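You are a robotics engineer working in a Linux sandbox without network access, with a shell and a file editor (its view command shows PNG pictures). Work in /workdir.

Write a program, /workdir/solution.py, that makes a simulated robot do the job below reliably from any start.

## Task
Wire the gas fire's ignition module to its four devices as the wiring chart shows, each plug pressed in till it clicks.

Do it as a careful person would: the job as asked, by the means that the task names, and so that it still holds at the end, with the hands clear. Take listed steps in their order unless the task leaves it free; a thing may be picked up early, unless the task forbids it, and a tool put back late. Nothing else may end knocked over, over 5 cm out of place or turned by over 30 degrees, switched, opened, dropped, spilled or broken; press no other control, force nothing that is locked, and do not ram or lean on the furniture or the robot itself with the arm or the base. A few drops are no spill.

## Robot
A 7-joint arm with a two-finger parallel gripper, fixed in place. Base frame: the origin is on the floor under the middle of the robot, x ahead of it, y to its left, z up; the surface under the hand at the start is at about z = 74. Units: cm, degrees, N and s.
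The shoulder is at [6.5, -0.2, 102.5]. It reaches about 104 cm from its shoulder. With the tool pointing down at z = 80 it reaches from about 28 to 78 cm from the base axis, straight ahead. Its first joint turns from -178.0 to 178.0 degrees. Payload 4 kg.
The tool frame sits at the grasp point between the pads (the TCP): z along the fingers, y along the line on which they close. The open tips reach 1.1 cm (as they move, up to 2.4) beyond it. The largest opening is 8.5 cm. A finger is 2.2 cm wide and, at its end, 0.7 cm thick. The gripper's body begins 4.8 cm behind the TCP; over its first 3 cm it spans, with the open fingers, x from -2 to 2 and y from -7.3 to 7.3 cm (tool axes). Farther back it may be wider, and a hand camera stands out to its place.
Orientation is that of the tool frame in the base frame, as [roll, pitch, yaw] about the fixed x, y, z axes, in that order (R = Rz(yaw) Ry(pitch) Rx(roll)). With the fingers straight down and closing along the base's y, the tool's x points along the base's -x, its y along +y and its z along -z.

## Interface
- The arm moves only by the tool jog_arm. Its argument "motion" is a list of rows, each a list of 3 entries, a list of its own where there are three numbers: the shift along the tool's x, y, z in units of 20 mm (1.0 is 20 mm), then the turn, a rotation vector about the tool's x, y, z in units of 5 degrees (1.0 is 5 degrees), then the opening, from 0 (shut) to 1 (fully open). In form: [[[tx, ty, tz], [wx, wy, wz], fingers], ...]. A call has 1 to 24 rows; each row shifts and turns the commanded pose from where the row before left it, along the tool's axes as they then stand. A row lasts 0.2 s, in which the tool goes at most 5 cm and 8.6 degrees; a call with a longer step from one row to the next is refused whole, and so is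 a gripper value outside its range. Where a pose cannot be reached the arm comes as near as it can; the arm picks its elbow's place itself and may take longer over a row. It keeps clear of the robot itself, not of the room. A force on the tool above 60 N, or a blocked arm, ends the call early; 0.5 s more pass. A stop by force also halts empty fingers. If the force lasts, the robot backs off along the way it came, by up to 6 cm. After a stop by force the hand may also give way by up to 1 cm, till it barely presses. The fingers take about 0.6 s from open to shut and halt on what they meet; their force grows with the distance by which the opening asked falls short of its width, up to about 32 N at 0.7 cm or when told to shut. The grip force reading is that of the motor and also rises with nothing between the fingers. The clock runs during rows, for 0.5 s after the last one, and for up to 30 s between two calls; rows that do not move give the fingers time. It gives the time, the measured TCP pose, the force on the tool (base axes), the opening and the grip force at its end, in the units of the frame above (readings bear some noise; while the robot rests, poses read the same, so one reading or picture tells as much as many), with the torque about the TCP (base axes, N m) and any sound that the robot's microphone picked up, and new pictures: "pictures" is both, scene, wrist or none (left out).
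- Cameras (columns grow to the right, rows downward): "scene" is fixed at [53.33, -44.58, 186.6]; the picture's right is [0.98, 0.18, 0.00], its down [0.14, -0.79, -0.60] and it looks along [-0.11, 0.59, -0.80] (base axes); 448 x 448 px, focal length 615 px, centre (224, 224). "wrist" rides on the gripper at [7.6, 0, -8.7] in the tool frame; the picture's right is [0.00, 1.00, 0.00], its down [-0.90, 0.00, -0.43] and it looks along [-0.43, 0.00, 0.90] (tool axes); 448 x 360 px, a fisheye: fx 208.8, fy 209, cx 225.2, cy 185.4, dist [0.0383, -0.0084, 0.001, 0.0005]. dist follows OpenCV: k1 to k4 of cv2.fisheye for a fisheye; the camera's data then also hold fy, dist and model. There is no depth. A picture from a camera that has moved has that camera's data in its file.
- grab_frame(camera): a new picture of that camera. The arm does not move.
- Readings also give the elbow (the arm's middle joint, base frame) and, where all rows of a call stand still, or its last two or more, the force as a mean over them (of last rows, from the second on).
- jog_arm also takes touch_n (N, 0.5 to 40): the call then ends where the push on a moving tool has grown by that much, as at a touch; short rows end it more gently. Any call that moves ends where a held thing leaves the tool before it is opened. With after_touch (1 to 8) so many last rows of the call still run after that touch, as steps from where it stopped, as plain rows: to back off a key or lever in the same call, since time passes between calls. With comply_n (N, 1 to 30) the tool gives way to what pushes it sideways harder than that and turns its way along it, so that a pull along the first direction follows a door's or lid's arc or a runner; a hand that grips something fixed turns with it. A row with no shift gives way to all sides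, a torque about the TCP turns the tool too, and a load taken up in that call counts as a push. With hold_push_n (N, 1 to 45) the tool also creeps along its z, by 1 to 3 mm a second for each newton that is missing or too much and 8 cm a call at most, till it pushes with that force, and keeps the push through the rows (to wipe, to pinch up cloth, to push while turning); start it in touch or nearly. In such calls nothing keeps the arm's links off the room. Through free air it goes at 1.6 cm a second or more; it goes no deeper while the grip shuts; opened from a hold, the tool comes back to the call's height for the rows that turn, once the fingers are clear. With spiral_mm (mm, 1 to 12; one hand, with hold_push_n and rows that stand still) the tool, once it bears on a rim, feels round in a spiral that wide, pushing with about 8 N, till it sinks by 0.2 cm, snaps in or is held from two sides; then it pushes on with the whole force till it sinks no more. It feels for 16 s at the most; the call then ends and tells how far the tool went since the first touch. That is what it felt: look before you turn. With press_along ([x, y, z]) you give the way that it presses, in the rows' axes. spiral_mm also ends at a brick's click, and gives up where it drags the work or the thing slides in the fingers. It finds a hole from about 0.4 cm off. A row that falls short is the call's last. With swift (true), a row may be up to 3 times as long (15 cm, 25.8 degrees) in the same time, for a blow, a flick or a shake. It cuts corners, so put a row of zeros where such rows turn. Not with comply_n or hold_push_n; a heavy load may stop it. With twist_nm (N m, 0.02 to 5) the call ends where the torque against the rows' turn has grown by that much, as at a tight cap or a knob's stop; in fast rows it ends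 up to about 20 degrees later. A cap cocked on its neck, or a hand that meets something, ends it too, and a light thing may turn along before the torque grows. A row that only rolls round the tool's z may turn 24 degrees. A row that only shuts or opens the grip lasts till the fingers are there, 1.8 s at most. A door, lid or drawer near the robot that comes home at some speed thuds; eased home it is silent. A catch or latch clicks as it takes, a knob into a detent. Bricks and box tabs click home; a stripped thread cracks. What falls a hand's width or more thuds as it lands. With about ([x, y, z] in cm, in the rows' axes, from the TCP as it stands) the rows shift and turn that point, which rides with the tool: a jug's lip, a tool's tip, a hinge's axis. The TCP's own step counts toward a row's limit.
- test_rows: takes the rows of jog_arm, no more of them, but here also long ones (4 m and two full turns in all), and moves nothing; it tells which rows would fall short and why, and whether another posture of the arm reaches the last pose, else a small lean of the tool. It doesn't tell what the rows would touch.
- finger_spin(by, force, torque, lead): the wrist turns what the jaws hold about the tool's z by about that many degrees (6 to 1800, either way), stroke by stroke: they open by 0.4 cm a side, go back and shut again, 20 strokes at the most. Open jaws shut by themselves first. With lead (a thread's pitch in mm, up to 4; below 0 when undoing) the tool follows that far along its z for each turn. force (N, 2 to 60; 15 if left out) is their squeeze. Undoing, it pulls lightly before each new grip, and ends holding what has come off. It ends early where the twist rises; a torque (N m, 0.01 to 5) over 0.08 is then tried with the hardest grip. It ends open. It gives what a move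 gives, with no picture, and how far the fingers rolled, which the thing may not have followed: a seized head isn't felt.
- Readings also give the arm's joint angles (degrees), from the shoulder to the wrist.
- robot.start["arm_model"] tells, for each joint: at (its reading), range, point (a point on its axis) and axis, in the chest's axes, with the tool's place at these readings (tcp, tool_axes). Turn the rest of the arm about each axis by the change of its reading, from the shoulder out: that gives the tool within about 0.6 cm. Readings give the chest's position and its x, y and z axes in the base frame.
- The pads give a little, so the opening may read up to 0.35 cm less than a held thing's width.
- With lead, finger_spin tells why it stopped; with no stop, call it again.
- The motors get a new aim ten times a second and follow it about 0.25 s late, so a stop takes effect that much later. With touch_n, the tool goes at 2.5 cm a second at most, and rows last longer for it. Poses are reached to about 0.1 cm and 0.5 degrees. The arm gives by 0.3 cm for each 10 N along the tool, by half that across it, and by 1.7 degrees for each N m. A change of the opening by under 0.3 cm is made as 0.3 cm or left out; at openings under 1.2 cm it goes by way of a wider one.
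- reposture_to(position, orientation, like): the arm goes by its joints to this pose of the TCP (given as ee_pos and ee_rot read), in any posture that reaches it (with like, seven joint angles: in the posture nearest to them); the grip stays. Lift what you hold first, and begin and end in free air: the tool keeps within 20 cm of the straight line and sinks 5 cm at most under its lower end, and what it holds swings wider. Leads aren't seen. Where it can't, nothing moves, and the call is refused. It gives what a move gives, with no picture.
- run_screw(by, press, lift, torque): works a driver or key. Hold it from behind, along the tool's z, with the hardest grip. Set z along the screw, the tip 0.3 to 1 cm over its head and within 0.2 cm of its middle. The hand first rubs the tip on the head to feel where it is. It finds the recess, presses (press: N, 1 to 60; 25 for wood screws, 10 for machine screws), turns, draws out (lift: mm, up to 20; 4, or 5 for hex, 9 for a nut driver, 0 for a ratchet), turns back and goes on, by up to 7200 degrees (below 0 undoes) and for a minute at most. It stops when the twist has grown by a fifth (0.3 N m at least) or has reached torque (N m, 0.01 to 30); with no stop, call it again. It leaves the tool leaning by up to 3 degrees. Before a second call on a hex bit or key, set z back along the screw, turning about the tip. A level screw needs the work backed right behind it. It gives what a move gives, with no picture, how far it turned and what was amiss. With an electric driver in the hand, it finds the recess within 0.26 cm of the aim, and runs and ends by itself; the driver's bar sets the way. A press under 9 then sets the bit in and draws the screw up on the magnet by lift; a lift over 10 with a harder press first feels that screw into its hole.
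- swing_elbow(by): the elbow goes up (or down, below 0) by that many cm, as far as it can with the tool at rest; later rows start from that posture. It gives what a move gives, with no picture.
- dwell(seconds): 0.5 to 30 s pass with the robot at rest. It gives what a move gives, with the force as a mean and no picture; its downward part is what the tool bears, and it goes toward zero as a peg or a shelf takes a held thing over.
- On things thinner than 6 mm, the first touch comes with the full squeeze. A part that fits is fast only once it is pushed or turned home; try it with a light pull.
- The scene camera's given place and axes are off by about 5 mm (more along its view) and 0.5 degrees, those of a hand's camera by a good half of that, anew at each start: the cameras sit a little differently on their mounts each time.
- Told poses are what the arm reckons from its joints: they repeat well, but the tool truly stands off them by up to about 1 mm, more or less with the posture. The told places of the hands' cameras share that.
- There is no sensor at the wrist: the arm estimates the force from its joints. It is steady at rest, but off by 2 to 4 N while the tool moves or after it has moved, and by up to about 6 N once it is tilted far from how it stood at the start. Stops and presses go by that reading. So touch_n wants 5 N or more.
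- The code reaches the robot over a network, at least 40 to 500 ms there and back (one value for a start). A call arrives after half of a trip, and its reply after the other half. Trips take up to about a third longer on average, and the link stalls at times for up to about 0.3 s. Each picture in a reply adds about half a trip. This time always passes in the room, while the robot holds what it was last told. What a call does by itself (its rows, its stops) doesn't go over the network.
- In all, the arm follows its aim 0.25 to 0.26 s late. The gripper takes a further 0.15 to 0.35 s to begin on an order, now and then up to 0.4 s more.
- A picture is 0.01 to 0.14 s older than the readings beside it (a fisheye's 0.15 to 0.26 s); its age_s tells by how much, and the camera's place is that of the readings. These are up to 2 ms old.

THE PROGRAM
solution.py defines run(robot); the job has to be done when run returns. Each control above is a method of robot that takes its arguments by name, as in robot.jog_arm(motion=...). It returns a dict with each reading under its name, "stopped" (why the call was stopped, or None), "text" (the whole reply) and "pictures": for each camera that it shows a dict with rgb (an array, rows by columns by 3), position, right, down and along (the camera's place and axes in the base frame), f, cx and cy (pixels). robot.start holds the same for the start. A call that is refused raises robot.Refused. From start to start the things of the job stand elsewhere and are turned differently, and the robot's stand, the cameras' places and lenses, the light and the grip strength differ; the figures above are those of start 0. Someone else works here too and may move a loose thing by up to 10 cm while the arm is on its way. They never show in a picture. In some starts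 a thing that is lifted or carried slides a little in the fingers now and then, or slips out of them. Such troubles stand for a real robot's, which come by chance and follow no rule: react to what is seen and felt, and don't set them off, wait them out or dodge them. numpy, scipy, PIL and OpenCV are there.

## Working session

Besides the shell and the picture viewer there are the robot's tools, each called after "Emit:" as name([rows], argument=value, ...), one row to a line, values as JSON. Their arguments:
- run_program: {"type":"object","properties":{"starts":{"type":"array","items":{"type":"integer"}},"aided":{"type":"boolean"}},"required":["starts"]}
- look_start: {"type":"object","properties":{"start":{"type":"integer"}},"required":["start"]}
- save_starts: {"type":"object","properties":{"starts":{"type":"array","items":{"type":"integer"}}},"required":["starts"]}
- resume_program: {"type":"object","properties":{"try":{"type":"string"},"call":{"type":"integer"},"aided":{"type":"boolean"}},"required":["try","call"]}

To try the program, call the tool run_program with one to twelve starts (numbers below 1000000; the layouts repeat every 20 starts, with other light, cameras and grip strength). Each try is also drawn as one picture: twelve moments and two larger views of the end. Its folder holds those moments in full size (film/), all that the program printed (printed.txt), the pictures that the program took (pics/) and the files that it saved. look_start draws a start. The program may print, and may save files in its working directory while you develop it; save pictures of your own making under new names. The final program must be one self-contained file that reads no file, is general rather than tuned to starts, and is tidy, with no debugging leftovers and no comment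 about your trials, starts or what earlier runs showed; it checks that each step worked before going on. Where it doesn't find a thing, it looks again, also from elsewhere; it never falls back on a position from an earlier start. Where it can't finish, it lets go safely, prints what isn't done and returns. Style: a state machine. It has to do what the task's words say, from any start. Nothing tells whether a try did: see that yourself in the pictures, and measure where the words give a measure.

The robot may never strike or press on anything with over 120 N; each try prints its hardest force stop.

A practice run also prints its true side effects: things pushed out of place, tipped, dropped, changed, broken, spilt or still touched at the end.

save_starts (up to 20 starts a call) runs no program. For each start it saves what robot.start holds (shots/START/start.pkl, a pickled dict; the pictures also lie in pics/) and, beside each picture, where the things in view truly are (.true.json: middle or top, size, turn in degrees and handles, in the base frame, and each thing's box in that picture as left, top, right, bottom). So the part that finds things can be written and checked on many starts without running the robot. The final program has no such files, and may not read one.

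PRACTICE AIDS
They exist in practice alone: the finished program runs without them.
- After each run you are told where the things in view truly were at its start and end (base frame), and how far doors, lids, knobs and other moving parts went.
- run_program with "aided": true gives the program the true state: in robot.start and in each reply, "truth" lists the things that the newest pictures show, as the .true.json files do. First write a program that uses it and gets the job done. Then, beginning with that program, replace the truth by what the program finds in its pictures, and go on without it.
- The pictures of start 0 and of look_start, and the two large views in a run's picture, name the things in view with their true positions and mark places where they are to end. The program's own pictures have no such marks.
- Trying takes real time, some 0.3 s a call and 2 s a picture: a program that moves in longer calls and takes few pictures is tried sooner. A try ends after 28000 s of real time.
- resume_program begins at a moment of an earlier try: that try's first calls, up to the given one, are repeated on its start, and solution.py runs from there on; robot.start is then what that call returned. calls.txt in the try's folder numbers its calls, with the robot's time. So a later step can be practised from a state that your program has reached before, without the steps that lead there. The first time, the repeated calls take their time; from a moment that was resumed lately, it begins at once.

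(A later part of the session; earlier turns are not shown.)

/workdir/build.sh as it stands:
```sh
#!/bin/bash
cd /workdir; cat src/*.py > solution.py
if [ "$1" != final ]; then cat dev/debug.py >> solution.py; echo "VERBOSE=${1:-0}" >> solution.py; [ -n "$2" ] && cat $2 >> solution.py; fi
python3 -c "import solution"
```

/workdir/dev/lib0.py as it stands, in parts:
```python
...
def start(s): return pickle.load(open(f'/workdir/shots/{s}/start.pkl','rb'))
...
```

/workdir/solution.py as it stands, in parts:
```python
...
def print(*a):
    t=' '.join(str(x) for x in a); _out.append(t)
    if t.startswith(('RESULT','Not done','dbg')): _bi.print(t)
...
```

```bash
cd /workdir && cat runs/025_start53/dbg.txt | cut -c1-330
```

```text
[survey] #0
    t=188 filled [] loops {} h []
  SOCKET 6 try 1 g [ 11.44 -29.75   0.85] az-144 dip-0 m0.94 | err [ 0.02  0.04 -0.05] ang 1 tilt 90 cost 3.1
    pick tilt 12 open 3.0 cost 0.5 az -144; seat [ 10. -32.] az -135 straight -227 cost 2.5 
    check_grip #17: w 1.84 reserve 1.08 face [ 1.5  -1.25 -0.02] true off [-0.02  0.01  0.05] tilt 90 
    check_grip #20: w 1.84 reserve 0.96 face [ 1.5  -1.26 -0.05] true off [-0.01  0.03  0.05] tilt 90 
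    check_grip #23: w 1.84 reserve 0.97 face [ 1.5  -1.28 -0.06] true off [-0.02  0.03  0.05] tilt 90 
    carry [([8.0, -31.0, 9.0], -142), ([6.0, -18.0, 9.0], -170), ([0.0, -14.0, 5.0], -170)] room/slack/drag [ 1.35 21.43  0.  ] maxF 2
    aim #28: w 1.84 reserve 0.92 face [ 1.5  -1.36  0.08] true off [ 0.02 -0.03  0.12] tilt 0 lean -170
    press: -0.47/-2 0.22/-2s 0.22/4 0.26/9 0.35/13 0.46/17 0.54/20 1.00/18! 1.03/23 1.28/23 1.44/27
[survey] #43
    g [ 18.74 -31.69   0.68] az-68 dip1 m0.91 | err [0.06 0.03 0.08] ang 94 tilt 90
    t=294 filled [6] loops {'g': '9/-0..18'} h []
Not done: the green plug is not in the module VALVE socket.
Not done: the red plug is not in the battery holder socket.
Not done: the red plug is not in the module BATTERY socket.
Not done: the blue plug is not in the remote receiver socket.
Not done: the blue plug is not in the module REMOTE socket.
Not done: the yellow plug is not in the pilot burner socket.
Not done: the yellow plug is not in the module PILOT socket.
END red plug [19.79 -2.82  0.6 ] 90
END red plug [ 17.68 -13.57   0.6 ] 90
END blue plug [15.19 13.09  0.6 ] 90
END blue plug [18.02  2.48  0.6 ] 90
END yellow plug [12.99 29.56  0.6 ] 90
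END yellow plug [13.63 18.6   0.6 ] 90
END green plug [  0.07 -13.51   5.  ] 0
END green plug [ 18.68 -31.67   0.6 ] 90
RESULT filled 1 tries [1, 0, 0, 0, 0, 0, 0, 0] real 153
```

```bash
cd /workdir && ./build.sh final && awk 'length>120' solution.py | wc -l && wc -l solution.py && grep -n -i "debug\|truth\|trial\|start [0-9]\|run [0-9]\|pickle\|open(" solution.py; python3 -m pyflakes solution.py 2>/dev/null; grep -n -A3 "^$" solution.py | grep -c "" >/dev/null; python3 - <<'EOF'
import re
s=open('/workdir/solution.py').read()
print([s[:m.start()].count('\n') for m in re.finditer(r'\n{4,}',s)])
for m in re.finditer(r'[^\n]\n\n?(# -{20}|class |def )',s): print('spacing',s[:m.start()].count('\n')+1,repr(s[m.start()-30:m.end()+20]))
EOF
```

```text
0
1521 solution.py
[]
spacing 139 '---------------------- pictures\n\nclass View:\n    """A pictu'
spacing 245 '--------------------- the board\n\nclass Board:\n    """The bo'
spacing 363 '--------------------- the plugs\n\nclass Plug(namedtuple("Plu'
spacing 585 'iew.shows(course[k])] or [0.0])\n# ----------------------------------------'
spacing 586 '----------------------- the arm\n\nclass Arm:\n    """Moves th'
spacing 724 'fused:\n                continue\n\n# ----------------------------------------'
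spacing 1104 '----------------------- the job\n\nclass Job:\n    """A state '
```

```bash
cd /workdir && python3 - <<'EOF'
import glob
fs=sorted(glob.glob('src/*.py'))
for k,f in enumerate(fs):
    s=open(f).read().strip('\n')
    open(f,'w').write(s+('\n\n\n' if k<len(fs)-1 else '\n'))
EOF
./build.sh final && sed -n 583,592p solution.py && sed -n 724,732p solution.py && cp solution.py dev/final_v8.py && cp -r src dev/src_v8
```

```text
    points = course[k] + grid(np.arange(-1.2, 1.21, 0.1), np.arange(-0.6, 0.61, 0.1)) @ [along, np.cross(UP, along)]
    return np.mean([view.sample(view.mask(colour), points).max(1).min()
                    for view in views if view.shows(course[k])] or [0.0])


# ---------------------------------------------------------------- the arm

class Arm:
    """Moves the tool through poses and keeps the latest readings."""

                return
            except self.robot.Refused:
                continue


# ---------------------------------------------------------------- planning

Pick = namedtuple("Pick", "pose opening cost")
Seat = namedtuple("Seat", "place azimuth straight cost")
```

Emit:
run_program(starts=[108,109,110,111,112,113,114,115,116,117,118,119], aided=false)

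```text
start 108: the program ran to its end; ended at 1003 s after 404 calls; force stops 0; side effects: none; picture: runs/026_start108/film.png
truly, at the start (base frame, cm): red lead middle [61.7, 39.6, 74.3]; red plug middle [54.6, 30.5, 74.6], turned -17.0 degrees; red plug middle [65.3, 28.6, 74.6], turned -9.0 degrees; blue lead middle [60.1, 37.5, 74.4]; blue plug middle [49.0, 34.4, 74.6], turned -45.0 degrees; blue plug middle [56.6, 26.5, 74.6], turned -46.0 degrees; yellow lead middle [52.4, 55.5, 74.3]; yellow plug middle [43.5, 49.0, 74.6], turned -31.0 degrees; yellow plug middle [52.9, 43.4, 74.6], turned -31.0 degrees; green lead middle [85.3, 25.8, 74.3]; green plug middle [73.6, 22.3, 74.6], turned -9.0 degrees; green plug middle [84.5, 20.6, 74.6], turned -9.0 degrees
truly, at the end (base frame, cm): red lead middle [47.6, 26.7, 82.6]; red plug middle [40.9, 24.6, 79.0], turned -108.0 degrees; red plug middle [46.0, 19.5, 79.0], turned 41.0 degrees; blue lead middle [44.6, 26.2, 83.4]; blue plug middle [34.5, 31.0, 79.0], turned -111.0 degrees; blue plug middle [48.9, 16.5, 79.0], turned 89.0 degrees; yellow lead middle [61.6, 9.0, 81.1]; yellow plug middle [51.9, 13.6, 79.0], turned 143.0 degrees; yellow plug middle [66.3, -0.8, 79.0], turned 22.0 degrees; green lead middle [56.5, 10.3, 84.8]; green plug middle [60.0, 5.5, 79.0], turned -15.0 degrees; green plug middle [54.9, 10.6, 79.0], turned 162.0 degrees
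All eight plugs have clicked home.

start 109: the program ran to its end; ended at 915 s after 362 calls; force stops 0; side effects: none; picture: runs/026_start109/film.png
truly, at the start (base frame, cm): red lead middle [60.7, 39.6, 74.3]; red plug middle [49.1, 39.0, 74.6], turned -59.0 degrees; red plug middle [54.9, 29.6, 74.6], turned -59.0 degrees; blue lead middle [44.0, 49.1, 74.4]; blue plug middle [32.5, 48.5, 74.6], turned -59.0 degrees; blue plug middle [38.2, 39.1, 74.6], turned -59.0 degrees; yellow lead middle [40.0, 59.7, 74.3]; yellow plug middle [29.1, 54.7, 74.6], turned -38.0 degrees; yellow plug middle [39.3, 48.2, 74.6], turned -36.0 degrees; green lead middle [71.8, 19.1, 74.3]; green plug middle [60.3, 20.3, 74.6], turned -68.0 degrees; green plug middle [64.5, 10.1, 74.6], turned -68.0 degrees
truly, at the end (base frame, cm): red lead middle [29.5, 35.4, 81.0]; red plug middle [23.2, 35.2, 79.0], turned -108.0 degrees; red plug middle [28.3, 30.1, 79.0], turned 143.0 degrees; blue lead middle [26.5, 38.3, 83.0]; blue plug middle [16.8, 41.6, 79.0], turned -105.0 degrees; blue plug middle [31.3, 27.2, 79.0], turned 122.0 degrees; yellow lead middle [44.5, 19.4, 81.5]; yellow plug middle [34.2, 24.2, 79.0], turned 146.0 degrees; yellow plug middle [48.7, 9.8, 79.0], turned 13.0 degrees; green lead middle [35.9, 17.3, 83.1]; green plug middle [37.2, 21.2, 79.0], turned 153.0 degrees; green plug middle [42.3, 16.1, 79.0], turned -13.0 degrees
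All eight plugs have clicked home.

start 110: the program ran to its end; ended at 1000 s after 367 calls; force stops 0; side effects: none; picture: runs/026_start110/film.png
truly, at the start (base frame, cm): red lead middle [58.3, -19.7, 74.3]; red plug middle [53.1, -9.4, 74.6], turned -124.0 degrees; red plug middle [46.9, -18.4, 74.6], turned -124.0 degrees; blue lead middle [56.0, -2.3, 74.3]; blue plug middle [46.5, 4.2, 74.6], turned -96.0 degrees; blue plug middle [45.3, -6.8, 74.6], turned -96.0 degrees; yellow lead middle [52.9, 31.5, 74.3]; yellow plug middle [41.4, 30.6, 74.6], turned -58.0 degrees; yellow plug middle [47.3, 21.4, 74.6], turned -58.0 degrees; green lead middle [62.8, -31.5, 74.3]; green plug middle [58.5, -23.7, 74.6], turned -123.0 degrees; green plug middle [52.6, -33.0, 74.6], turned -122.0 degrees; wiring chart middle [73.9, -9.4, 87.3], turned -86.0 degrees
truly, at the end (base frame, cm): red lead middle [37.4, 4.9, 81.9]; red plug middle [31.3, 8.5, 79.0], turned -162.0 degrees; red plug middle [31.3, 1.3, 79.0], turned 10.0 degrees; blue lead middle [35.5, 7.9, 82.9]; blue plug middle [31.3, 17.5, 79.0], turned -153.0 degrees; blue plug middle [31.3, -2.9, 79.0], turned 98.0 degrees; yellow lead middle [33.8, -17.3, 82.0]; yellow plug middle [31.3, -7.1, 79.0], turned 6.0 degrees; yellow plug middle [31.3, -27.5, 79.0], turned -32.0 degrees; green lead middle [32.1, -14.1, 85.5]; green plug middle [31.3, -11.3, 79.0], turned 156.0 degrees; green plug middle [31.3, -18.5, 79.0], turned -44.0 degrees
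All eight plugs have clicked home.

start 111: the program ran to its end; ended at 929 s after 330 calls; force stops 0; side effects: none; picture: runs/026_start111/film.png
truly, at the start (base frame, cm): red lead middle [46.9, 48.4, 74.4]; red plug middle [37.4, 41.2, 74.6], turned -26.0 degrees; red plug middle [47.8, 37.1, 74.6], turned -26.0 degrees; blue lead middle [47.1, 50.2, 74.3]; blue plug middle [36.0, 46.9, 74.6], turned -50.0 degrees; blue plug middle [43.6, 39.2, 74.6], turned -39.0 degrees; yellow lead middle [39.7, 69.4, 74.3]; yellow plug middle [31.0, 64.7, 74.6], turned -31.0 degrees; yellow plug middle [40.4, 59.1, 74.6], turned -31.0 degrees; green lead middle [62.3, 39.6, 74.3]; green plug middle [54.4, 31.2, 74.6], turned -15.0 degrees; green plug middle [65.0, 28.4, 74.6], turned -15.0 degrees
truly, at the end (base frame, cm): red lead middle [29.3, 37.2, 82.0]; red plug middle [23.2, 35.2, 79.0], turned -101.0 degrees; red plug middle [28.3, 30.1, 79.0], turned 121.0 degrees; blue lead middle [26.7, 38.1, 83.1]; blue plug middle [16.8, 41.6, 79.0], turned -105.0 degrees; blue plug middle [31.2, 27.2, 79.0], turned 122.0 degrees; yellow lead middle [44.9, 19.1, 82.9]; yellow plug middle [34.2, 24.2, 79.0], turned 145.0 degrees; yellow plug middle [48.7, 9.8, 79.0], turned 13.0 degrees; green lead middle [40.6, 21.0, 80.8]; green plug middle [42.3, 16.1, 79.0], turned -5.0 degrees; green plug middle [37.2, 21.2, 79.0], turned -26.0 degrees
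All eight plugs have clicked home.

start 112: the program ran to its end; ended at 937 s after 369 calls; force stops 0; side effects: none; picture: runs/026_start112/film.png
truly, at the start (base frame, cm): red lead middle [62.7, -17.8, 74.3]; red plug middle [53.0, -10.7, 74.6], turned -92.0 degrees; red plug middle [52.7, -21.7, 74.6], turned -92.0 degrees; blue lead middle [54.8, -10.0, 74.3]; blue plug middle [44.3, -5.1, 74.6], turned -87.0 degrees; blue plug middle [45.0, -16.1, 74.6], turned -87.0 degrees; yellow lead middle [54.1, 24.5, 74.3]; yellow plug middle [43.3, 28.5, 74.6], turned -82.0 degrees; yellow plug middle [44.8, 17.6, 74.6], turned -82.0 degrees; green lead middle [48.9, -47.5, 74.3]; green plug middle [44.2, -37.0, 74.6], turned -128.0 degrees; green plug middle [37.5, -45.7, 74.6], turned -128.0 degrees
truly, at the end (base frame, cm): red lead middle [35.2, -0.6, 80.1]; red plug middle [31.3, 3.5, 79.0], turned -179.0 degrees; red plug middle [31.3, -3.8, 79.0], turned 96.0 degrees; blue lead middle [35.5, 2.8, 81.8]; blue plug middle [31.3, 12.5, 79.0], turned -153.0 degrees; blue plug middle [31.3, -7.9, 79.0], turned 81.0 degrees; yellow lead middle [33.8, -22.3, 82.4]; yellow plug middle [31.3, -12.1, 79.0], turned 12.0 degrees; yellow plug middle [31.3, -32.5, 79.0], turned -29.0 degrees; green lead middle [34.0, -21.8, 81.4]; green plug middle [31.3, -23.5, 79.1], turned -64.0 degrees; green plug middle [31.3, -16.3, 79.0], turned -116.0 degrees
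All eight plugs have clicked home.

start 113: the program ran to its end; ended at 905 s after 371 calls; force stops 0; side effects: none; picture: runs/026_start113/film.png
truly, at the start (base frame, cm): red lead middle [67.3, 24.6, 74.3]; red plug middle [55.8, 23.5, 74.6], turned -56.0 degrees; red plug middle [61.9, 14.4, 74.6], turned -56.0 degrees; blue lead middle [51.2, 37.5, 74.3]; blue plug middle [41.3, 31.5, 74.6], turned -30.0 degrees; blue plug middle [50.8, 26.0, 74.6], turned -30.0 degrees; yellow lead middle [38.9, 45.5, 74.3]; yellow plug middle [28.1, 41.6, 74.6], turned -42.0 degrees; yellow plug middle [36.3, 34.3, 74.6], turned -42.0 degrees; green lead middle [77.3, 11.5, 74.3]; green plug middle [68.1, 4.6, 74.6], turned -25.0 degrees; green plug middle [78.1, 0.0, 74.6], turned -25.0 degrees
truly, at the end (base frame, cm): red lead middle [36.2, 21.9, 80.6]; red plug middle [30.3, 21.1, 79.1], turned -124.0 degrees; red plug middle [35.3, 16.0, 79.0], turned 141.0 degrees; blue lead middle [33.7, 23.7, 82.4]; blue plug middle [23.9, 27.4, 79.0], turned -108.0 degrees; blue plug middle [38.4, 13.0, 79.1], turned 127.0 degrees; yellow lead middle [50.4, 4.5, 82.3]; yellow plug middle [41.3, 10.1, 79.0], turned 53.0 degrees; yellow plug middle [55.7, -4.4, 79.0], turned 17.0 degrees; green lead middle [50.2, 3.4, 81.1]; green plug middle [49.4, 2.0, 79.0], turned -33.0 degrees; green plug middle [44.3, 7.1, 79.0], turned -49.0 degrees
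All eight plugs have clicked home.

start 114: the program ran to its end; ended at 936 s after 350 calls; force stops 0; side effects: none; picture: runs/026_start114/film.png
truly, at the start (base frame, cm): red lead middle [72.3, 29.7, 74.3]; red plug middle [60.8, 31.0, 74.6], turned -68.0 degrees; red plug middle [64.9, 20.8, 74.6], turned -68.0 degrees; blue lead middle [61.5, 46.0, 74.3]; blue plug middle [50.9, 42.3, 74.6], turned -37.0 degrees; blue plug middle [59.7, 35.6, 74.6], turned -38.0 degrees; yellow lead middle [41.9, 61.1, 74.3]; yellow plug middle [34.0, 52.7, 74.6], turned -15.0 degrees; yellow plug middle [44.7, 49.9, 74.6], turned -15.0 degrees; green lead middle [85.0, 25.8, 74.3]; green plug middle [76.2, 18.4, 74.6], turned -22.0 degrees; green plug middle [86.4, 14.3, 74.6], turned -22.0 degrees
truly, at the end (base frame, cm): red lead middle [43.6, 29.4, 81.4]; red plug middle [37.3, 28.1, 79.0], turned -117.0 degrees; red plug middle [42.5, 23.0, 79.0], turned 123.0 degrees; blue lead middle [41.4, 31.2, 83.6]; blue plug middle [31.0, 34.5, 79.0], turned -104.0 degrees; blue plug middle [45.4, 20.1, 79.0], turned 35.0 degrees; yellow lead middle [58.2, 11.9, 80.9]; yellow plug middle [48.4, 17.1, 79.0], turned 134.0 degrees; yellow plug middle [62.8, 2.7, 79.0], turned 26.0 degrees; green lead middle [58.1, 10.4, 82.1]; green plug middle [56.4, 9.0, 79.1], turned -19.0 degrees; green plug middle [51.4, 14.1, 79.1], turned -13.0 degrees
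All eight plugs have clicked home.

start 115: the program ran to its end; ended at 866 s after 325 calls; force stops 0; side effects: none; picture: runs/026_start115/film.png
truly, at the start (base frame, cm): red lead middle [62.1, -17.7, 74.4]; red plug middle [55.6, -8.2, 74.7], turned -115.0 degrees; red plug middle [50.6, -18.0, 74.6], turned -117.0 degrees; blue lead middle [59.4, -6.6, 74.3]; blue plug middle [49.2, -1.2, 74.6], turned -90.0 degrees; blue plug middle [49.3, -12.2, 74.6], turned -90.0 degrees; yellow lead middle [55.2, 8.0, 74.3]; yellow plug middle [48.0, 17.0, 74.6], turned -113.0 degrees; yellow plug middle [43.7, 6.9, 74.6], turned -113.0 degrees; green lead middle [67.2, -32.0, 74.3]; green plug middle [57.6, -25.3, 74.6], turned -95.0 degrees; green plug middle [56.6, -36.2, 74.6], turned -95.0 degrees; wiring chart middle [79.4, -6.5, 87.3], turned -95.0 degrees
truly, at the end (base frame, cm): red lead middle [36.8, -4.8, 81.4]; red plug middle [31.3, -1.5, 79.0], turned 176.0 degrees; red plug middle [31.3, -8.8, 79.0], turned 78.0 degrees; blue lead middle [35.6, -2.2, 82.5]; blue plug middle [31.3, 7.5, 79.0], turned -164.0 degrees; blue plug middle [31.3, -13.0, 79.1], turned 86.0 degrees; yellow lead middle [35.1, -28.0, 81.7]; yellow plug middle [31.3, -17.1, 79.0], turned 101.0 degrees; yellow plug middle [31.3, -37.6, 79.1], turned -32.0 degrees; green lead middle [36.1, -27.1, 81.0]; green plug middle [31.3, -21.4, 79.0], turned 64.0 degrees; green plug middle [31.3, -28.5, 79.0], turned -41.0 degrees
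All eight plugs have clicked home.

start 116: the program ran to its end; ended at 850 s after 338 calls; force stops 0; side effects: none; picture: runs/026_start116/film.png
truly, at the start (base frame, cm): red lead middle [69.6, 35.7, 74.3]; red plug middle [59.1, 31.5, 74.6], turned -39.0 degrees; red plug middle [67.6, 24.6, 74.6], turned -39.0 degrees; blue lead middle [57.9, 44.3, 74.3]; blue plug middle [47.0, 48.1, 74.6], turned -81.0 degrees; blue plug middle [48.7, 37.2, 74.6], turned -81.0 degrees; yellow lead middle [41.7, 64.8, 74.3]; yellow plug middle [33.9, 56.3, 74.6], turned -14.0 degrees; yellow plug middle [44.6, 53.6, 74.6], turned -14.0 degrees; green lead middle [74.0, 26.9, 74.3]; green plug middle [62.5, 26.2, 74.6], turned -58.0 degrees; green plug middle [68.3, 16.8, 74.6], turned -58.0 degrees; wiring chart middle [66.8, 60.2, 87.3], turned -47.0 degrees
truly, at the end (base frame, cm): red lead middle [40.2, 33.1, 81.3]; red plug middle [33.8, 31.7, 79.0], turned -108.0 degrees; red plug middle [38.9, 26.6, 79.1], turned 122.0 degrees; blue lead middle [34.0, 30.0, 87.8]; blue plug middle [27.4, 38.0, 79.0], turned -112.0 degrees; blue plug middle [41.9, 23.6, 79.0], turned -147.0 degrees; yellow lead middle [54.9, 15.7, 81.0]; yellow plug middle [44.8, 20.7, 79.0], turned 149.0 degrees; yellow plug middle [59.3, 6.2, 79.0], turned 22.0 degrees; green lead middle [55.1, 17.8, 85.8]; green plug middle [47.8, 17.7, 79.0], turned -120.0 degrees; green plug middle [52.9, 12.6, 79.0], turned 8.0 degrees
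All eight plugs have clicked home.

start 117: the program ran to its end; ended at 1689 s after 559 calls; force stops 0; side effects: none; picture: runs/026_start117/film.png
truly, at the start (base frame, cm): red lead middle [56.1, -3.4, 74.3]; red plug middle [47.2, 4.7, 74.6], turned -104.0 degrees; red plug middle [45.4, -6.2, 74.6], turned -104.0 degrees; blue lead middle [55.7, 7.2, 74.4]; blue plug middle [44.5, 10.1, 74.6], turned -72.0 degrees; blue plug middle [47.5, -0.8, 74.6], turned -79.0 degrees; yellow lead middle [59.3, 16.9, 74.4]; yellow plug middle [53.9, 27.2, 74.6], turned -125.0 degrees; yellow plug middle [47.8, 18.2, 74.6], turned -122.0 degrees; green lead middle [56.7, -27.2, 74.3]; green plug middle [46.4, -22.1, 74.6], turned -88.0 degrees; green plug middle [46.8, -33.1, 74.6], turned -88.0 degrees; wiring chart middle [77.9, -11.4, 87.3], turned -96.0 degrees
truly, at the end (base frame, cm): red lead middle [36.4, 1.6, 82.2]; red plug middle [31.3, 8.5, 79.0], turned -162.0 degrees; red plug middle [31.3, 1.2, 79.1], turned 11.0 degrees; blue lead middle [36.7, 4.9, 81.2]; blue plug middle [31.3, 17.4, 79.1], turned -147.0 degrees; blue plug middle [31.4, -3.0, 79.1], turned 15.0 degrees; yellow lead middle [34.6, -18.8, 82.5]; yellow plug middle [31.3, -27.5, 79.1], turned -114.0 degrees; yellow plug middle [31.3, -7.1, 79.0], turned 6.0 degrees; green lead middle [28.0, -12.2, 85.6]; green plug middle [31.3, -11.3, 79.0], turned 66.0 degrees; green plug middle [31.3, -18.5, 79.0], turned -43.0 degrees
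approach: the plug is no longer there
set_down: stopped in row 9: the force on the tool changed by as much as was asked; the commanded pose now lies on the row's line, as far along as the tool got
fetch: the jaws missed the lead
All eight plugs have clicked home.

start 118: the program ran to its end; ended at 1028 s after 366 calls; force stops 0; side effects: none; picture: runs/026_start118/film.png
truly, at the start (base frame, cm): red lead middle [63.5, 29.6, 74.3]; red plug middle [52.2, 27.6, 74.6], turned -52.0 degrees; red plug middle [59.0, 19.0, 74.6], turned -52.0 degrees; blue lead middle [50.9, 45.7, 74.3]; blue plug middle [39.4, 46.4, 74.6], turned -64.0 degrees; blue plug middle [44.0, 36.4, 74.6], turned -65.0 degrees; yellow lead middle [47.4, 53.2, 74.4]; yellow plug middle [36.0, 50.4, 74.6], turned -47.0 degrees; yellow plug middle [43.8, 42.4, 74.6], turned -50.0 degrees; green lead middle [77.1, 17.1, 74.3]; green plug middle [65.6, 15.7, 74.6], turned -55.0 degrees; green plug middle [71.9, 6.7, 74.6], turned -55.0 degrees
truly, at the end (base frame, cm): red lead middle [33.1, 33.0, 81.1]; red plug middle [26.7, 31.7, 79.0], turned -108.0 degrees; red plug middle [31.8, 26.6, 79.0], turned 106.0 degrees; blue lead middle [30.3, 34.7, 82.4]; blue plug middle [20.4, 38.1, 79.0], turned -104.0 degrees; blue plug middle [34.8, 23.6, 79.0], turned 99.0 degrees; yellow lead middle [47.8, 14.7, 82.5]; yellow plug middle [37.8, 20.7, 79.1], turned 55.0 degrees; yellow plug middle [52.2, 6.2, 79.1], turned -7.0 degrees; green lead middle [43.3, 16.6, 89.1]; green plug middle [40.8, 17.7, 79.1], turned 55.0 degrees; green plug middle [45.9, 12.7, 79.1], turned -19.0 degrees
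All eight plugs have clicked home.

start 119: the program ran to its end; ended at 875 s after 345 calls; force stops 0; side effects: none; picture: runs/026_start119/film.png
truly, at the start (base frame, cm): red lead middle [57.9, 33.3, 74.3]; red plug middle [46.5, 31.4, 74.6], turned -52.0 degrees; red plug middle [53.2, 22.7, 74.6], turned -52.0 degrees; blue lead middle [47.5, 50.8, 74.3]; blue plug middle [36.6, 47.1, 74.6], turned -43.0 degrees; blue plug middle [44.6, 39.6, 74.6], turned -43.0 degrees; yellow lead middle [33.7, 67.9, 74.3]; yellow plug middle [26.8, 58.6, 74.6], turned -9.0 degrees; yellow plug middle [37.6, 57.0, 74.6], turned -9.0 degrees; green lead middle [75.1, 22.4, 74.3]; green plug middle [67.6, 22.6, 74.6], turned -79.0 degrees; green plug middle [69.7, 11.8, 74.6], turned -79.0 degrees; wiring chart middle [74.3, 46.0, 87.3], turned -52.0 degrees
truly, at the end (base frame, cm): red lead middle [32.3, 33.0, 80.8]; red plug middle [26.7, 31.7, 79.0], turned -115.0 degrees; red plug middle [31.8, 26.6, 79.0], turned 159.0 degrees; blue lead middle [30.0, 34.2, 82.7]; blue plug middle [20.4, 38.0, 79.0], turned -104.0 degrees; blue plug middle [34.9, 23.6, 79.1], turned 152.0 degrees; yellow lead middle [48.0, 15.8, 81.4]; yellow plug middle [37.8, 20.7, 79.0], turned 146.0 degrees; yellow plug middle [52.2, 6.2, 79.0], turned 15.0 degrees; green lead middle [41.4, 12.9, 85.0]; green plug middle [45.8, 12.6, 79.0], turned -19.0 degrees; green plug middle [40.7, 17.7, 79.0], turned -124.0 degrees
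All eight plugs have clicked home.
```

```bash
cd /workdir && cmp solution.py dev/final_v8.py && ls runs/026_start117 runs/026_start117/film | head -40 && cat runs/026_start117/printed.txt && python3 - <<'EOF'
import cv2,glob
for f in sorted(glob.glob('/workdir/runs/026_start117/film/*'))[-3:]: print(f,cv2.imread(f).shape if f.endswith('png') else '')
print(cv2.imread('/workdir/runs/026_start117/film.png').shape)
EOF
```

```text
runs/026_start117:
calls.txt
film
film.png
pics
printed.txt
solution.py

runs/026_start117/film:
00_0s.png
01_36s.png
02_98s.png
03_158s.png
04_234s.png
05_365s.png
06_525s.png
07_850s.png
08_1013s.png
09_1191s.png
10_1466s.png
11_1689s.png
approach: the plug is no longer there
set_down: stopped in row 9: the force on the tool changed by as much as was asked; the commanded pose now lies on the row's line, as far along as the tool got
fetch: the jaws missed the lead
All eight plugs have clicked home.
/workdir/runs/026_start117/film/09_1191s.png (400, 640, 3)
/workdir/runs/026_start117/film/10_1466s.png (400, 640, 3)
/workdir/runs/026_start117/film/11_1689s.png (400, 640, 3)
(1000, 1280, 3)
```

View /workdir/runs/026_start117/film.png

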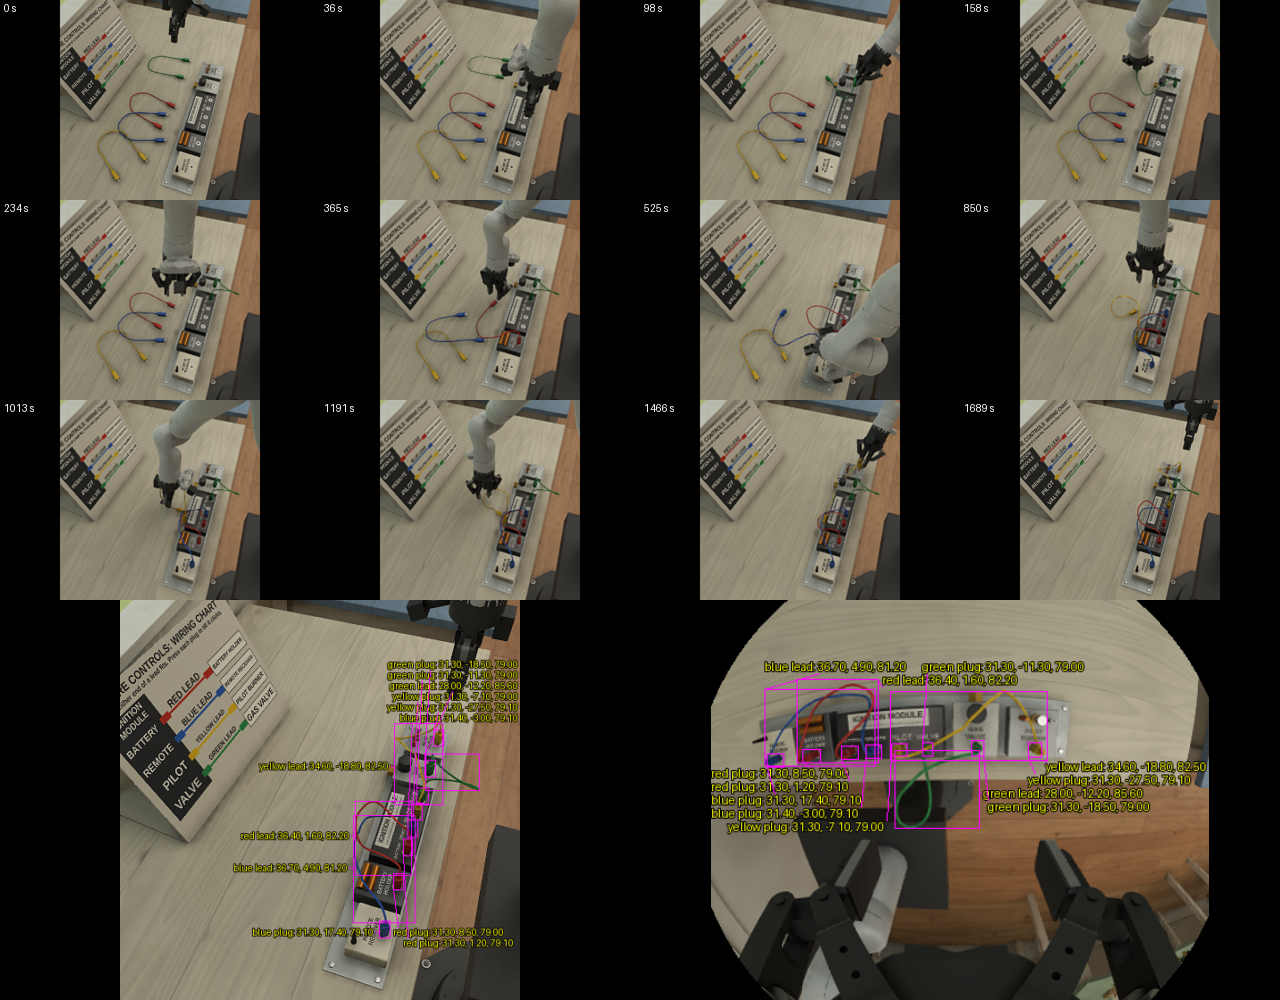

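```bash
cd /workdir && cat > dev/ends.py <<'EOF'
import cv2,glob,sys,numpy as np
ims=[]
for d in sorted(glob.glob(f'/workdir/runs/{sys.argv[1]}_*')):
    im=cv2.imread(sorted(glob.glob(d+'/film/*.png'))[-1])[:,120:520].copy()
    cv2.putText(im,d.split('start')[1],(5,390),0,.8,(0,0,255),2); ims.append(im)
cv2.imwrite('/workdir/v/a.png',np.vstack([np.hstack(ims[k:k+4]) for k in range(0,len(ims),4)]))
EOF
python3 dev/ends.py 026; grep -il "thud\|crack" runs/026_*/calls.txt runs/026_*/printed.txt; head -3 runs/026_start108/calls.txt
```

```text
1 5.2 s jog_arm
2 8.6 s jog_arm
3 10.6 s jog_arm
```

View /workdir/v/a.png

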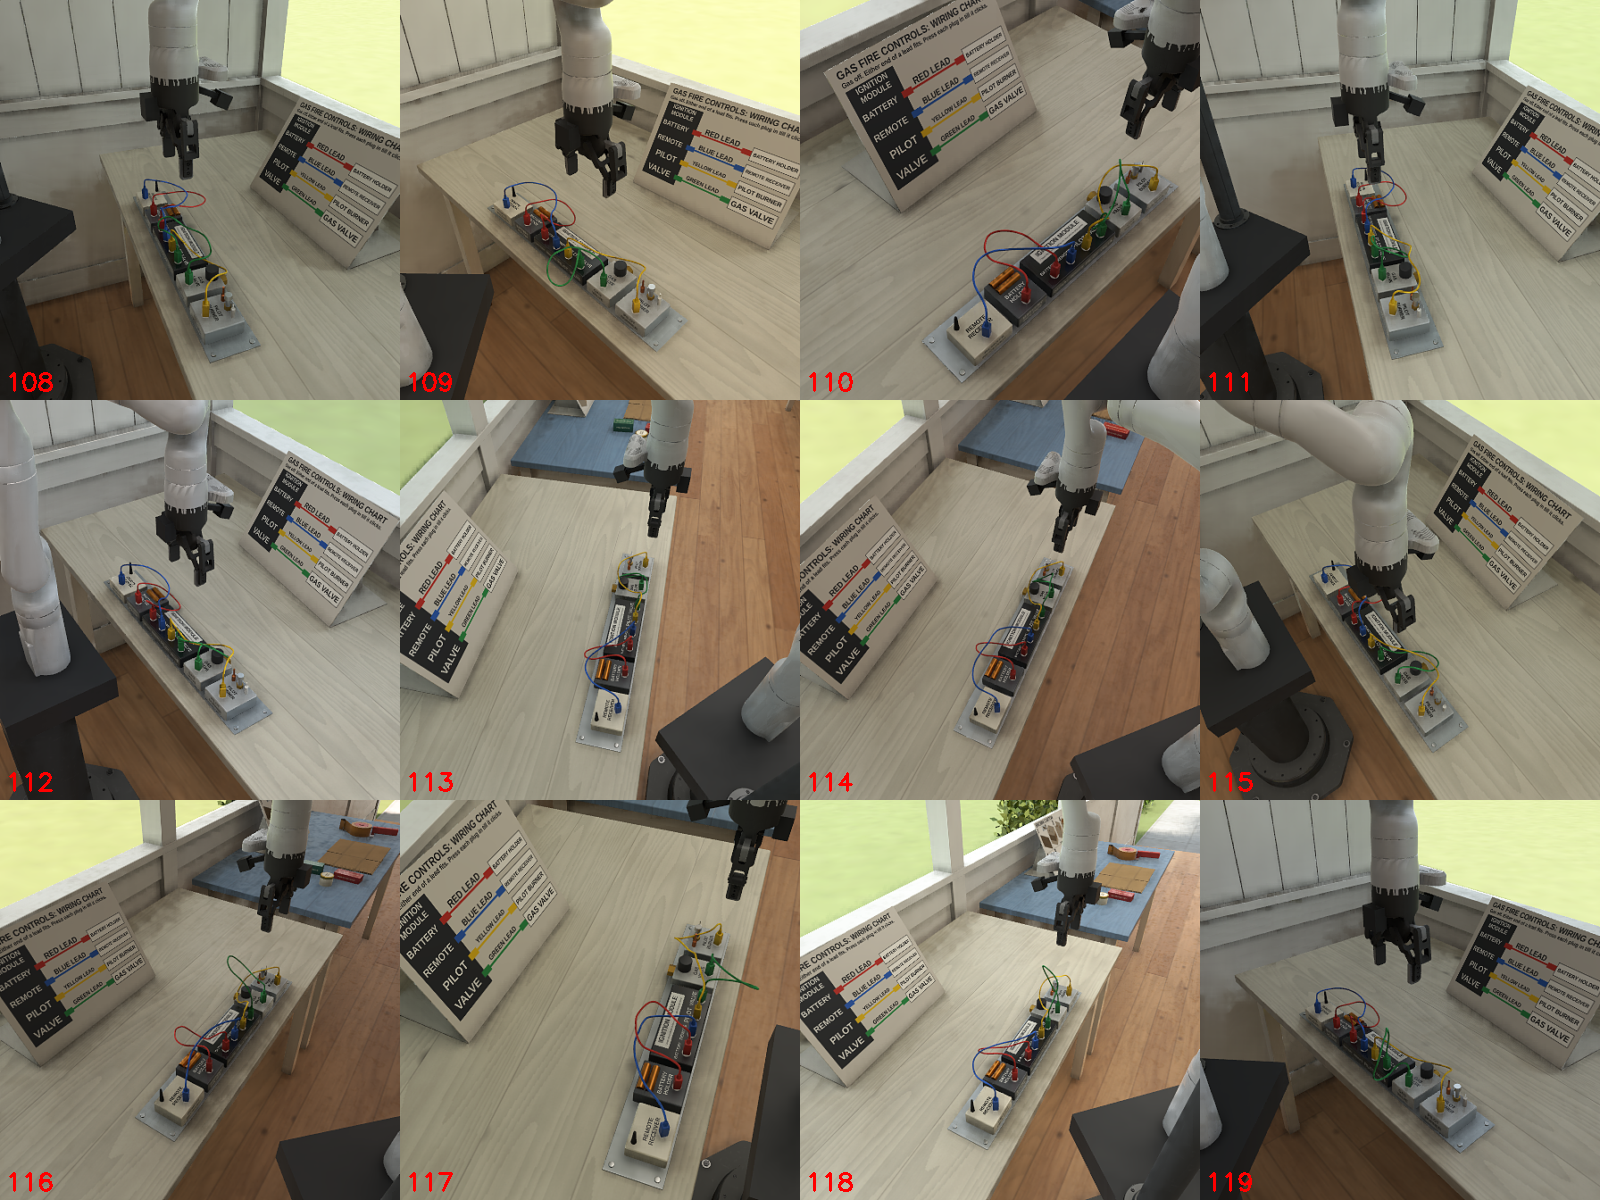

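Emit:
run_program(starts=[100,101,102,103,104,105,106,107], aided=false)

```text
start 100: the program ran to its end; ended at 942 s after 354 calls; force stops 0; side effects: none; picture: runs/027_start100/film.png
truly, at the start (base frame, cm): red lead middle [49.8, 38.8, 74.4]; red plug middle [38.7, 35.6, 74.6], turned -45.0 degrees; red plug middle [46.4, 27.8, 74.6], turned -45.0 degrees; blue lead middle [42.5, 43.8, 74.3]; blue plug middle [32.7, 37.7, 74.6], turned -29.0 degrees; blue plug middle [42.3, 32.3, 74.6], turned -29.0 degrees; yellow lead middle [27.0, 56.1, 74.3]; yellow plug middle [15.9, 52.8, 74.6], turned -45.0 degrees; yellow plug middle [23.7, 45.0, 74.6], turned -45.0 degrees; green lead middle [68.7, 19.9, 74.3]; green plug middle [57.9, 15.7, 74.6], turned -41.0 degrees; green plug middle [66.3, 8.5, 74.6], turned -41.0 degrees
truly, at the end (base frame, cm): red lead middle [29.7, 29.6, 85.9]; red plug middle [23.2, 28.2, 79.0], turned -107.0 degrees; red plug middle [28.3, 23.1, 79.0], turned 31.0 degrees; blue lead middle [26.5, 30.9, 82.4]; blue plug middle [16.8, 34.5, 79.0], turned -100.0 degrees; blue plug middle [31.3, 20.1, 79.0], turned 121.0 degrees; yellow lead middle [43.5, 11.9, 82.6]; yellow plug middle [34.2, 17.1, 79.0], turned 53.0 degrees; yellow plug middle [48.7, 2.7, 79.0], turned 12.0 degrees; green lead middle [43.1, 12.4, 81.6]; green plug middle [42.3, 9.1, 79.0], turned -16.0 degrees; green plug middle [37.2, 14.1, 79.0], turned -43.0 degrees
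All eight plugs have clicked home.

start 101: the program ran to its end; ended at 963 s after 340 calls; force stops 0; side effects: none; picture: runs/027_start101/film.png
truly, at the start (base frame, cm): red lead middle [67.0, 34.9, 74.3]; red plug middle [55.9, 31.5, 74.6], turned -45.0 degrees; red plug middle [63.8, 23.8, 74.6], turned -45.0 degrees; blue lead middle [46.5, 48.1, 74.3]; blue plug middle [37.3, 41.1, 74.6], turned -24.0 degrees; blue plug middle [47.3, 36.6, 74.6], turned -24.0 degrees; yellow lead middle [43.7, 55.4, 74.4]; yellow plug middle [32.2, 57.2, 74.6], turned -70.0 degrees; yellow plug middle [35.9, 46.8, 74.7], turned -71.0 degrees; green lead middle [77.9, 20.3, 74.3]; green plug middle [66.8, 17.2, 74.6], turned -46.0 degrees; green plug middle [74.4, 9.2, 74.6], turned -46.0 degrees
truly, at the end (base frame, cm): red lead middle [36.3, 30.5, 82.2]; red plug middle [30.3, 28.2, 79.0], turned -108.0 degrees; red plug middle [35.3, 23.1, 79.0], turned 114.0 degrees; blue lead middle [33.7, 31.3, 83.0]; blue plug middle [23.9, 34.5, 79.0], turned -111.0 degrees; blue plug middle [38.3, 20.1, 79.0], turned 116.0 degrees; yellow lead middle [51.2, 12.0, 81.0]; yellow plug middle [41.3, 17.1, 79.0], turned 139.0 degrees; yellow plug middle [55.7, 2.7, 79.0], turned 18.0 degrees; green lead middle [50.1, 10.7, 81.4]; green plug middle [49.4, 9.1, 79.1], turned -25.0 degrees; green plug middle [44.3, 14.1, 79.0], turned -33.0 degrees
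All eight plugs have clicked home.

start 102: the program ran to its end; ended at 953 s after 350 calls; force stops 0; side effects: none; picture: runs/027_start102/film.png
truly, at the start (base frame, cm): red lead middle [56.8, -20.6, 74.3]; red plug middle [46.7, -15.1, 74.6], turned -90.0 degrees; red plug middle [46.6, -26.1, 74.6], turned -90.0 degrees; blue lead middle [62.2, -1.6, 74.3]; blue plug middle [52.1, 4.1, 74.6], turned -91.0 degrees; blue plug middle [51.9, -6.9, 74.6], turned -91.0 degrees; yellow lead middle [58.6, 11.8, 74.3]; yellow plug middle [51.2, 20.7, 74.6], turned -112.0 degrees; yellow plug middle [47.1, 10.5, 74.6], turned -112.0 degrees; green lead middle [60.1, -28.3, 74.4]; green plug middle [51.3, -20.8, 74.6], turned -102.0 degrees; green plug middle [49.1, -31.6, 74.6], turned -102.0 degrees; wiring chart middle [80.6, -9.4, 87.3], turned -83.0 degrees
truly, at the end (base frame, cm): red lead middle [35.9, 0.1, 80.3]; red plug middle [31.3, 3.5, 79.0], turned -179.0 degrees; red plug middle [31.3, -3.7, 79.0], turned 104.0 degrees; blue lead middle [34.9, 3.0, 82.1]; blue plug middle [31.3, 12.5, 79.0], turned -154.0 degrees; blue plug middle [31.3, -7.9, 79.0], turned 124.0 degrees; yellow lead middle [35.0, -22.7, 81.2]; yellow plug middle [31.3, -12.1, 79.0], turned 102.0 degrees; yellow plug middle [31.3, -32.5, 79.0], turned -30.0 degrees; green lead middle [28.4, -16.9, 85.9]; green plug middle [31.3, -16.3, 79.0], turned 65.0 degrees; green plug middle [31.3, -23.5, 79.0], turned -42.0 degrees
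All eight plugs have clicked home.

start 103: the program ran to its end; ended at 252 s after 96 calls; force stops 0; side effects: gc green lead is still touched; picture: runs/027_start103/film.png
truly, at the start (base frame, cm): red lead middle [61.1, -36.6, 74.3]; red plug middle [55.1, -26.7, 74.6], turned -119.0 degrees; red plug middle [49.6, -36.3, 74.6], turned -120.0 degrees; blue lead middle [55.5, -18.5, 74.3]; blue plug middle [44.6, -14.6, 74.6], turned -82.0 degrees; blue plug middle [46.2, -25.4, 74.6], turned -82.0 degrees; yellow lead middle [55.2, -0.3, 74.3]; yellow plug middle [47.4, 8.2, 74.6], turned -109.0 degrees; yellow plug middle [43.7, -2.1, 74.6], turned -109.0 degrees; green lead middle [68.2, -39.2, 74.3]; green plug middle [56.2, -35.3, 74.6], turned -66.0 degrees; green plug middle [60.7, -45.4, 74.6], turned -66.0 degrees; wiring chart middle [76.7, -14.9, 87.3], turned -92.0 degrees
truly, at the end (base frame, cm): red lead middle [61.1, -36.7, 74.3]; red plug middle [55.1, -26.7, 74.6], turned -119.0 degrees; red plug middle [49.6, -36.3, 74.6], turned -120.0 degrees; blue lead middle [55.5, -18.5, 74.3]; blue plug middle [44.6, -14.6, 74.6], turned -82.0 degrees; blue plug middle [46.2, -25.4, 74.6], turned -82.0 degrees; yellow lead middle [55.2, -0.3, 74.3]; yellow plug middle [47.4, 8.2, 74.6], turned -109.0 degrees; yellow plug middle [43.7, -2.1, 74.6], turned -109.0 degrees; green lead middle [29.4, -31.2, 88.8]; green plug middle [31.2, -38.4, 79.1], turned -55.0 degrees; green plug middle [31.2, -31.2, 79.1], turned 165.0 degrees
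survey: the hand is caught
Not done: the red plug is not in the battery holder socket.
Not done: the red plug is not in the module BATTERY socket.
Not done: the blue plug is not in the remote receiver socket.
Not done: the blue plug is not in the module REMOTE socket.
Not done: the yellow plug is not in the pilot burner socket.
Not done: the yellow plug is not in the module PILOT socket.

start 104: the program ran to its end; ended at 967 s after 352 calls; force stops 0; side effects: none; picture: runs/027_start104/film.png
truly, at the start (base frame, cm): red lead middle [57.7, 38.1, 74.3]; red plug middle [46.9, 35.0, 74.6], turned -44.0 degrees; red plug middle [54.8, 27.4, 74.6], turned -44.0 degrees; blue lead middle [55.4, 37.8, 74.3]; blue plug middle [43.8, 37.0, 74.6], turned -58.0 degrees; blue plug middle [49.7, 27.7, 74.6], turned -58.0 degrees; yellow lead middle [42.6, 54.4, 74.3]; yellow plug middle [32.9, 49.4, 74.6], turned -39.0 degrees; yellow plug middle [41.4, 42.4, 74.6], turned -39.0 degrees; green lead middle [66.9, 24.1, 74.3]; green plug middle [59.9, 14.9, 74.6], turned -10.0 degrees; green plug middle [70.7, 13.1, 74.6], turned -10.0 degrees; wiring chart middle [59.4, 58.0, 87.3], turned -48.0 degrees
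truly, at the end (base frame, cm): red lead middle [29.5, 29.4, 81.1]; red plug middle [23.2, 28.2, 79.0], turned -106.0 degrees; red plug middle [28.3, 23.0, 79.1], turned 121.0 degrees; blue lead middle [26.6, 30.8, 82.3]; blue plug middle [16.8, 34.5, 79.0], turned -107.0 degrees; blue plug middle [31.3, 20.1, 79.0], turned 128.0 degrees; yellow lead middle [44.1, 12.5, 81.3]; yellow plug middle [34.2, 17.1, 79.0], turned 143.0 degrees; yellow plug middle [48.7, 2.7, 79.0], turned 19.0 degrees; green lead middle [40.9, 13.5, 81.3]; green plug middle [42.3, 9.0, 79.0], turned -16.0 degrees; green plug middle [37.2, 14.1, 79.0], turned -44.0 degrees
All eight plugs have clicked home.

start 105: the program ran to its end; ended at 1032 s after 376 calls; force stops 0; side effects: none; picture: runs/027_start105/film.png
truly, at the start (base frame, cm): red lead middle [58.9, -16.4, 74.4]; red plug middle [47.4, -15.2, 74.6], turned -68.0 degrees; red plug middle [51.6, -25.3, 74.6], turned -68.0 degrees; blue lead middle [60.5, -7.9, 74.3]; blue plug middle [53.4, 1.1, 74.6], turned -114.0 degrees; blue plug middle [49.0, -8.9, 74.7], turned -111.0 degrees; yellow lead middle [66.0, 12.7, 74.3]; yellow plug middle [55.9, 18.2, 74.6], turned -90.0 degrees; yellow plug middle [55.8, 7.2, 74.6], turned -90.0 degrees; green lead middle [54.9, -46.2, 74.3]; green plug middle [49.3, -36.1, 74.6], turned -123.0 degrees; green plug middle [43.4, -45.4, 74.6], turned -123.0 degrees; wiring chart middle [77.7, -22.6, 87.3], turned -96.0 degrees
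truly, at the end (base frame, cm): red lead middle [35.6, -2.4, 79.6]; red plug middle [31.3, 3.5, 79.1], turned -179.0 degrees; red plug middle [31.3, -3.7, 79.0], turned 15.0 degrees; blue lead middle [31.6, 2.2, 81.7]; blue plug middle [31.3, -7.9, 79.0], turned -70.0 degrees; blue plug middle [31.3, 12.5, 79.0], turned -154.0 degrees; yellow lead middle [35.2, -22.7, 81.4]; yellow plug middle [31.3, -12.1, 79.0], turned 102.0 degrees; yellow plug middle [31.3, -32.5, 79.0], turned -30.0 degrees; green lead middle [28.9, -16.1, 84.3]; green plug middle [31.3, -16.3, 79.0], turned 64.0 degrees; green plug middle [31.3, -23.5, 79.0], turned -64.0 degrees
All eight plugs have clicked home.

start 106: the program ran to its end; ended at 1000 s after 367 calls; force stops 0; side effects: none; picture: runs/027_start106/film.png
truly, at the start (base frame, cm): red lead middle [59.7, -8.1, 74.3]; red plug middle [48.2, -7.0, 74.6], turned -67.0 degrees; red plug middle [52.4, -17.2, 74.6], turned -67.0 degrees; blue lead middle [59.8, -7.2, 74.4]; blue plug middle [49.6, -1.9, 74.6], turned -83.0 degrees; blue plug middle [49.8, -13.3, 74.6], turned -89.0 degrees; yellow lead middle [58.7, 15.6, 74.3]; yellow plug middle [47.3, 17.8, 74.6], turned -72.0 degrees; yellow plug middle [50.6, 7.3, 74.6], turned -72.0 degrees; green lead middle [58.6, -42.2, 74.3]; green plug middle [48.0, -37.8, 74.6], turned -84.0 degrees; green plug middle [49.1, -48.7, 74.6], turned -84.0 degrees; wiring chart middle [77.8, -17.2, 87.3], turned -93.0 degrees
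truly, at the end (base frame, cm): red lead middle [36.1, -4.8, 80.4]; red plug middle [31.3, -1.5, 79.1], turned 177.0 degrees; red plug middle [31.3, -8.7, 79.0], turned 102.0 degrees; blue lead middle [35.5, -1.9, 82.0]; blue plug middle [31.3, 7.5, 79.1], turned -163.0 degrees; blue plug middle [31.3, -12.9, 79.0], turned 86.0 degrees; yellow lead middle [34.0, -27.3, 82.4]; yellow plug middle [31.4, -17.1, 79.1], turned 11.0 degrees; yellow plug middle [31.3, -37.5, 79.0], turned -33.0 degrees; green lead middle [32.8, -27.5, 81.0]; green plug middle [31.3, -28.5, 79.0], turned -79.0 degrees; green plug middle [31.3, -21.3, 79.0], turned -115.0 degrees
All eight plugs have clicked home.

start 107: the program ran to its end; ended at 958 s after 365 calls; force stops 0; side effects: none; picture: runs/027_start107/film.png
truly, at the start (base frame, cm): red lead middle [59.7, -28.0, 74.3]; red plug middle [50.6, -21.0, 74.6], turned -99.0 degrees; red plug middle [48.8, -31.9, 74.6], turned -99.0 degrees; blue lead middle [56.0, -14.8, 74.3]; blue plug middle [47.9, -6.6, 74.6], turned -107.0 degrees; blue plug middle [44.7, -17.1, 74.6], turned -107.0 degrees; yellow lead middle [60.6, 1.1, 74.3]; yellow plug middle [54.3, 10.8, 74.6], turned -119.0 degrees; yellow plug middle [49.0, 1.2, 74.6], turned -119.0 degrees; green lead middle [55.4, -47.0, 74.3]; green plug middle [45.7, -40.7, 74.6], turned -95.0 degrees; green plug middle [44.8, -51.7, 74.6], turned -95.0 degrees
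truly, at the end (base frame, cm): red lead middle [37.4, -10.4, 83.0]; red plug middle [31.3, -6.5, 79.0], turned 165.0 degrees; red plug middle [31.3, -13.7, 79.0], turned 16.0 degrees; blue lead middle [34.7, -7.1, 81.1]; blue plug middle [31.3, 2.5, 79.0], turned -175.0 degrees; blue plug middle [31.3, -17.9, 79.0], turned 122.0 degrees; yellow lead middle [34.8, -32.9, 81.2]; yellow plug middle [31.3, -22.1, 79.0], turned 94.0 degrees; yellow plug middle [31.3, -42.6, 79.1], turned -29.0 degrees; green lead middle [27.9, -27.0, 85.2]; green plug middle [31.3, -26.4, 79.0], turned 65.0 degrees; green plug middle [31.3, -33.5, 79.0], turned -60.0 degrees
All eight plugs have clicked home.
```

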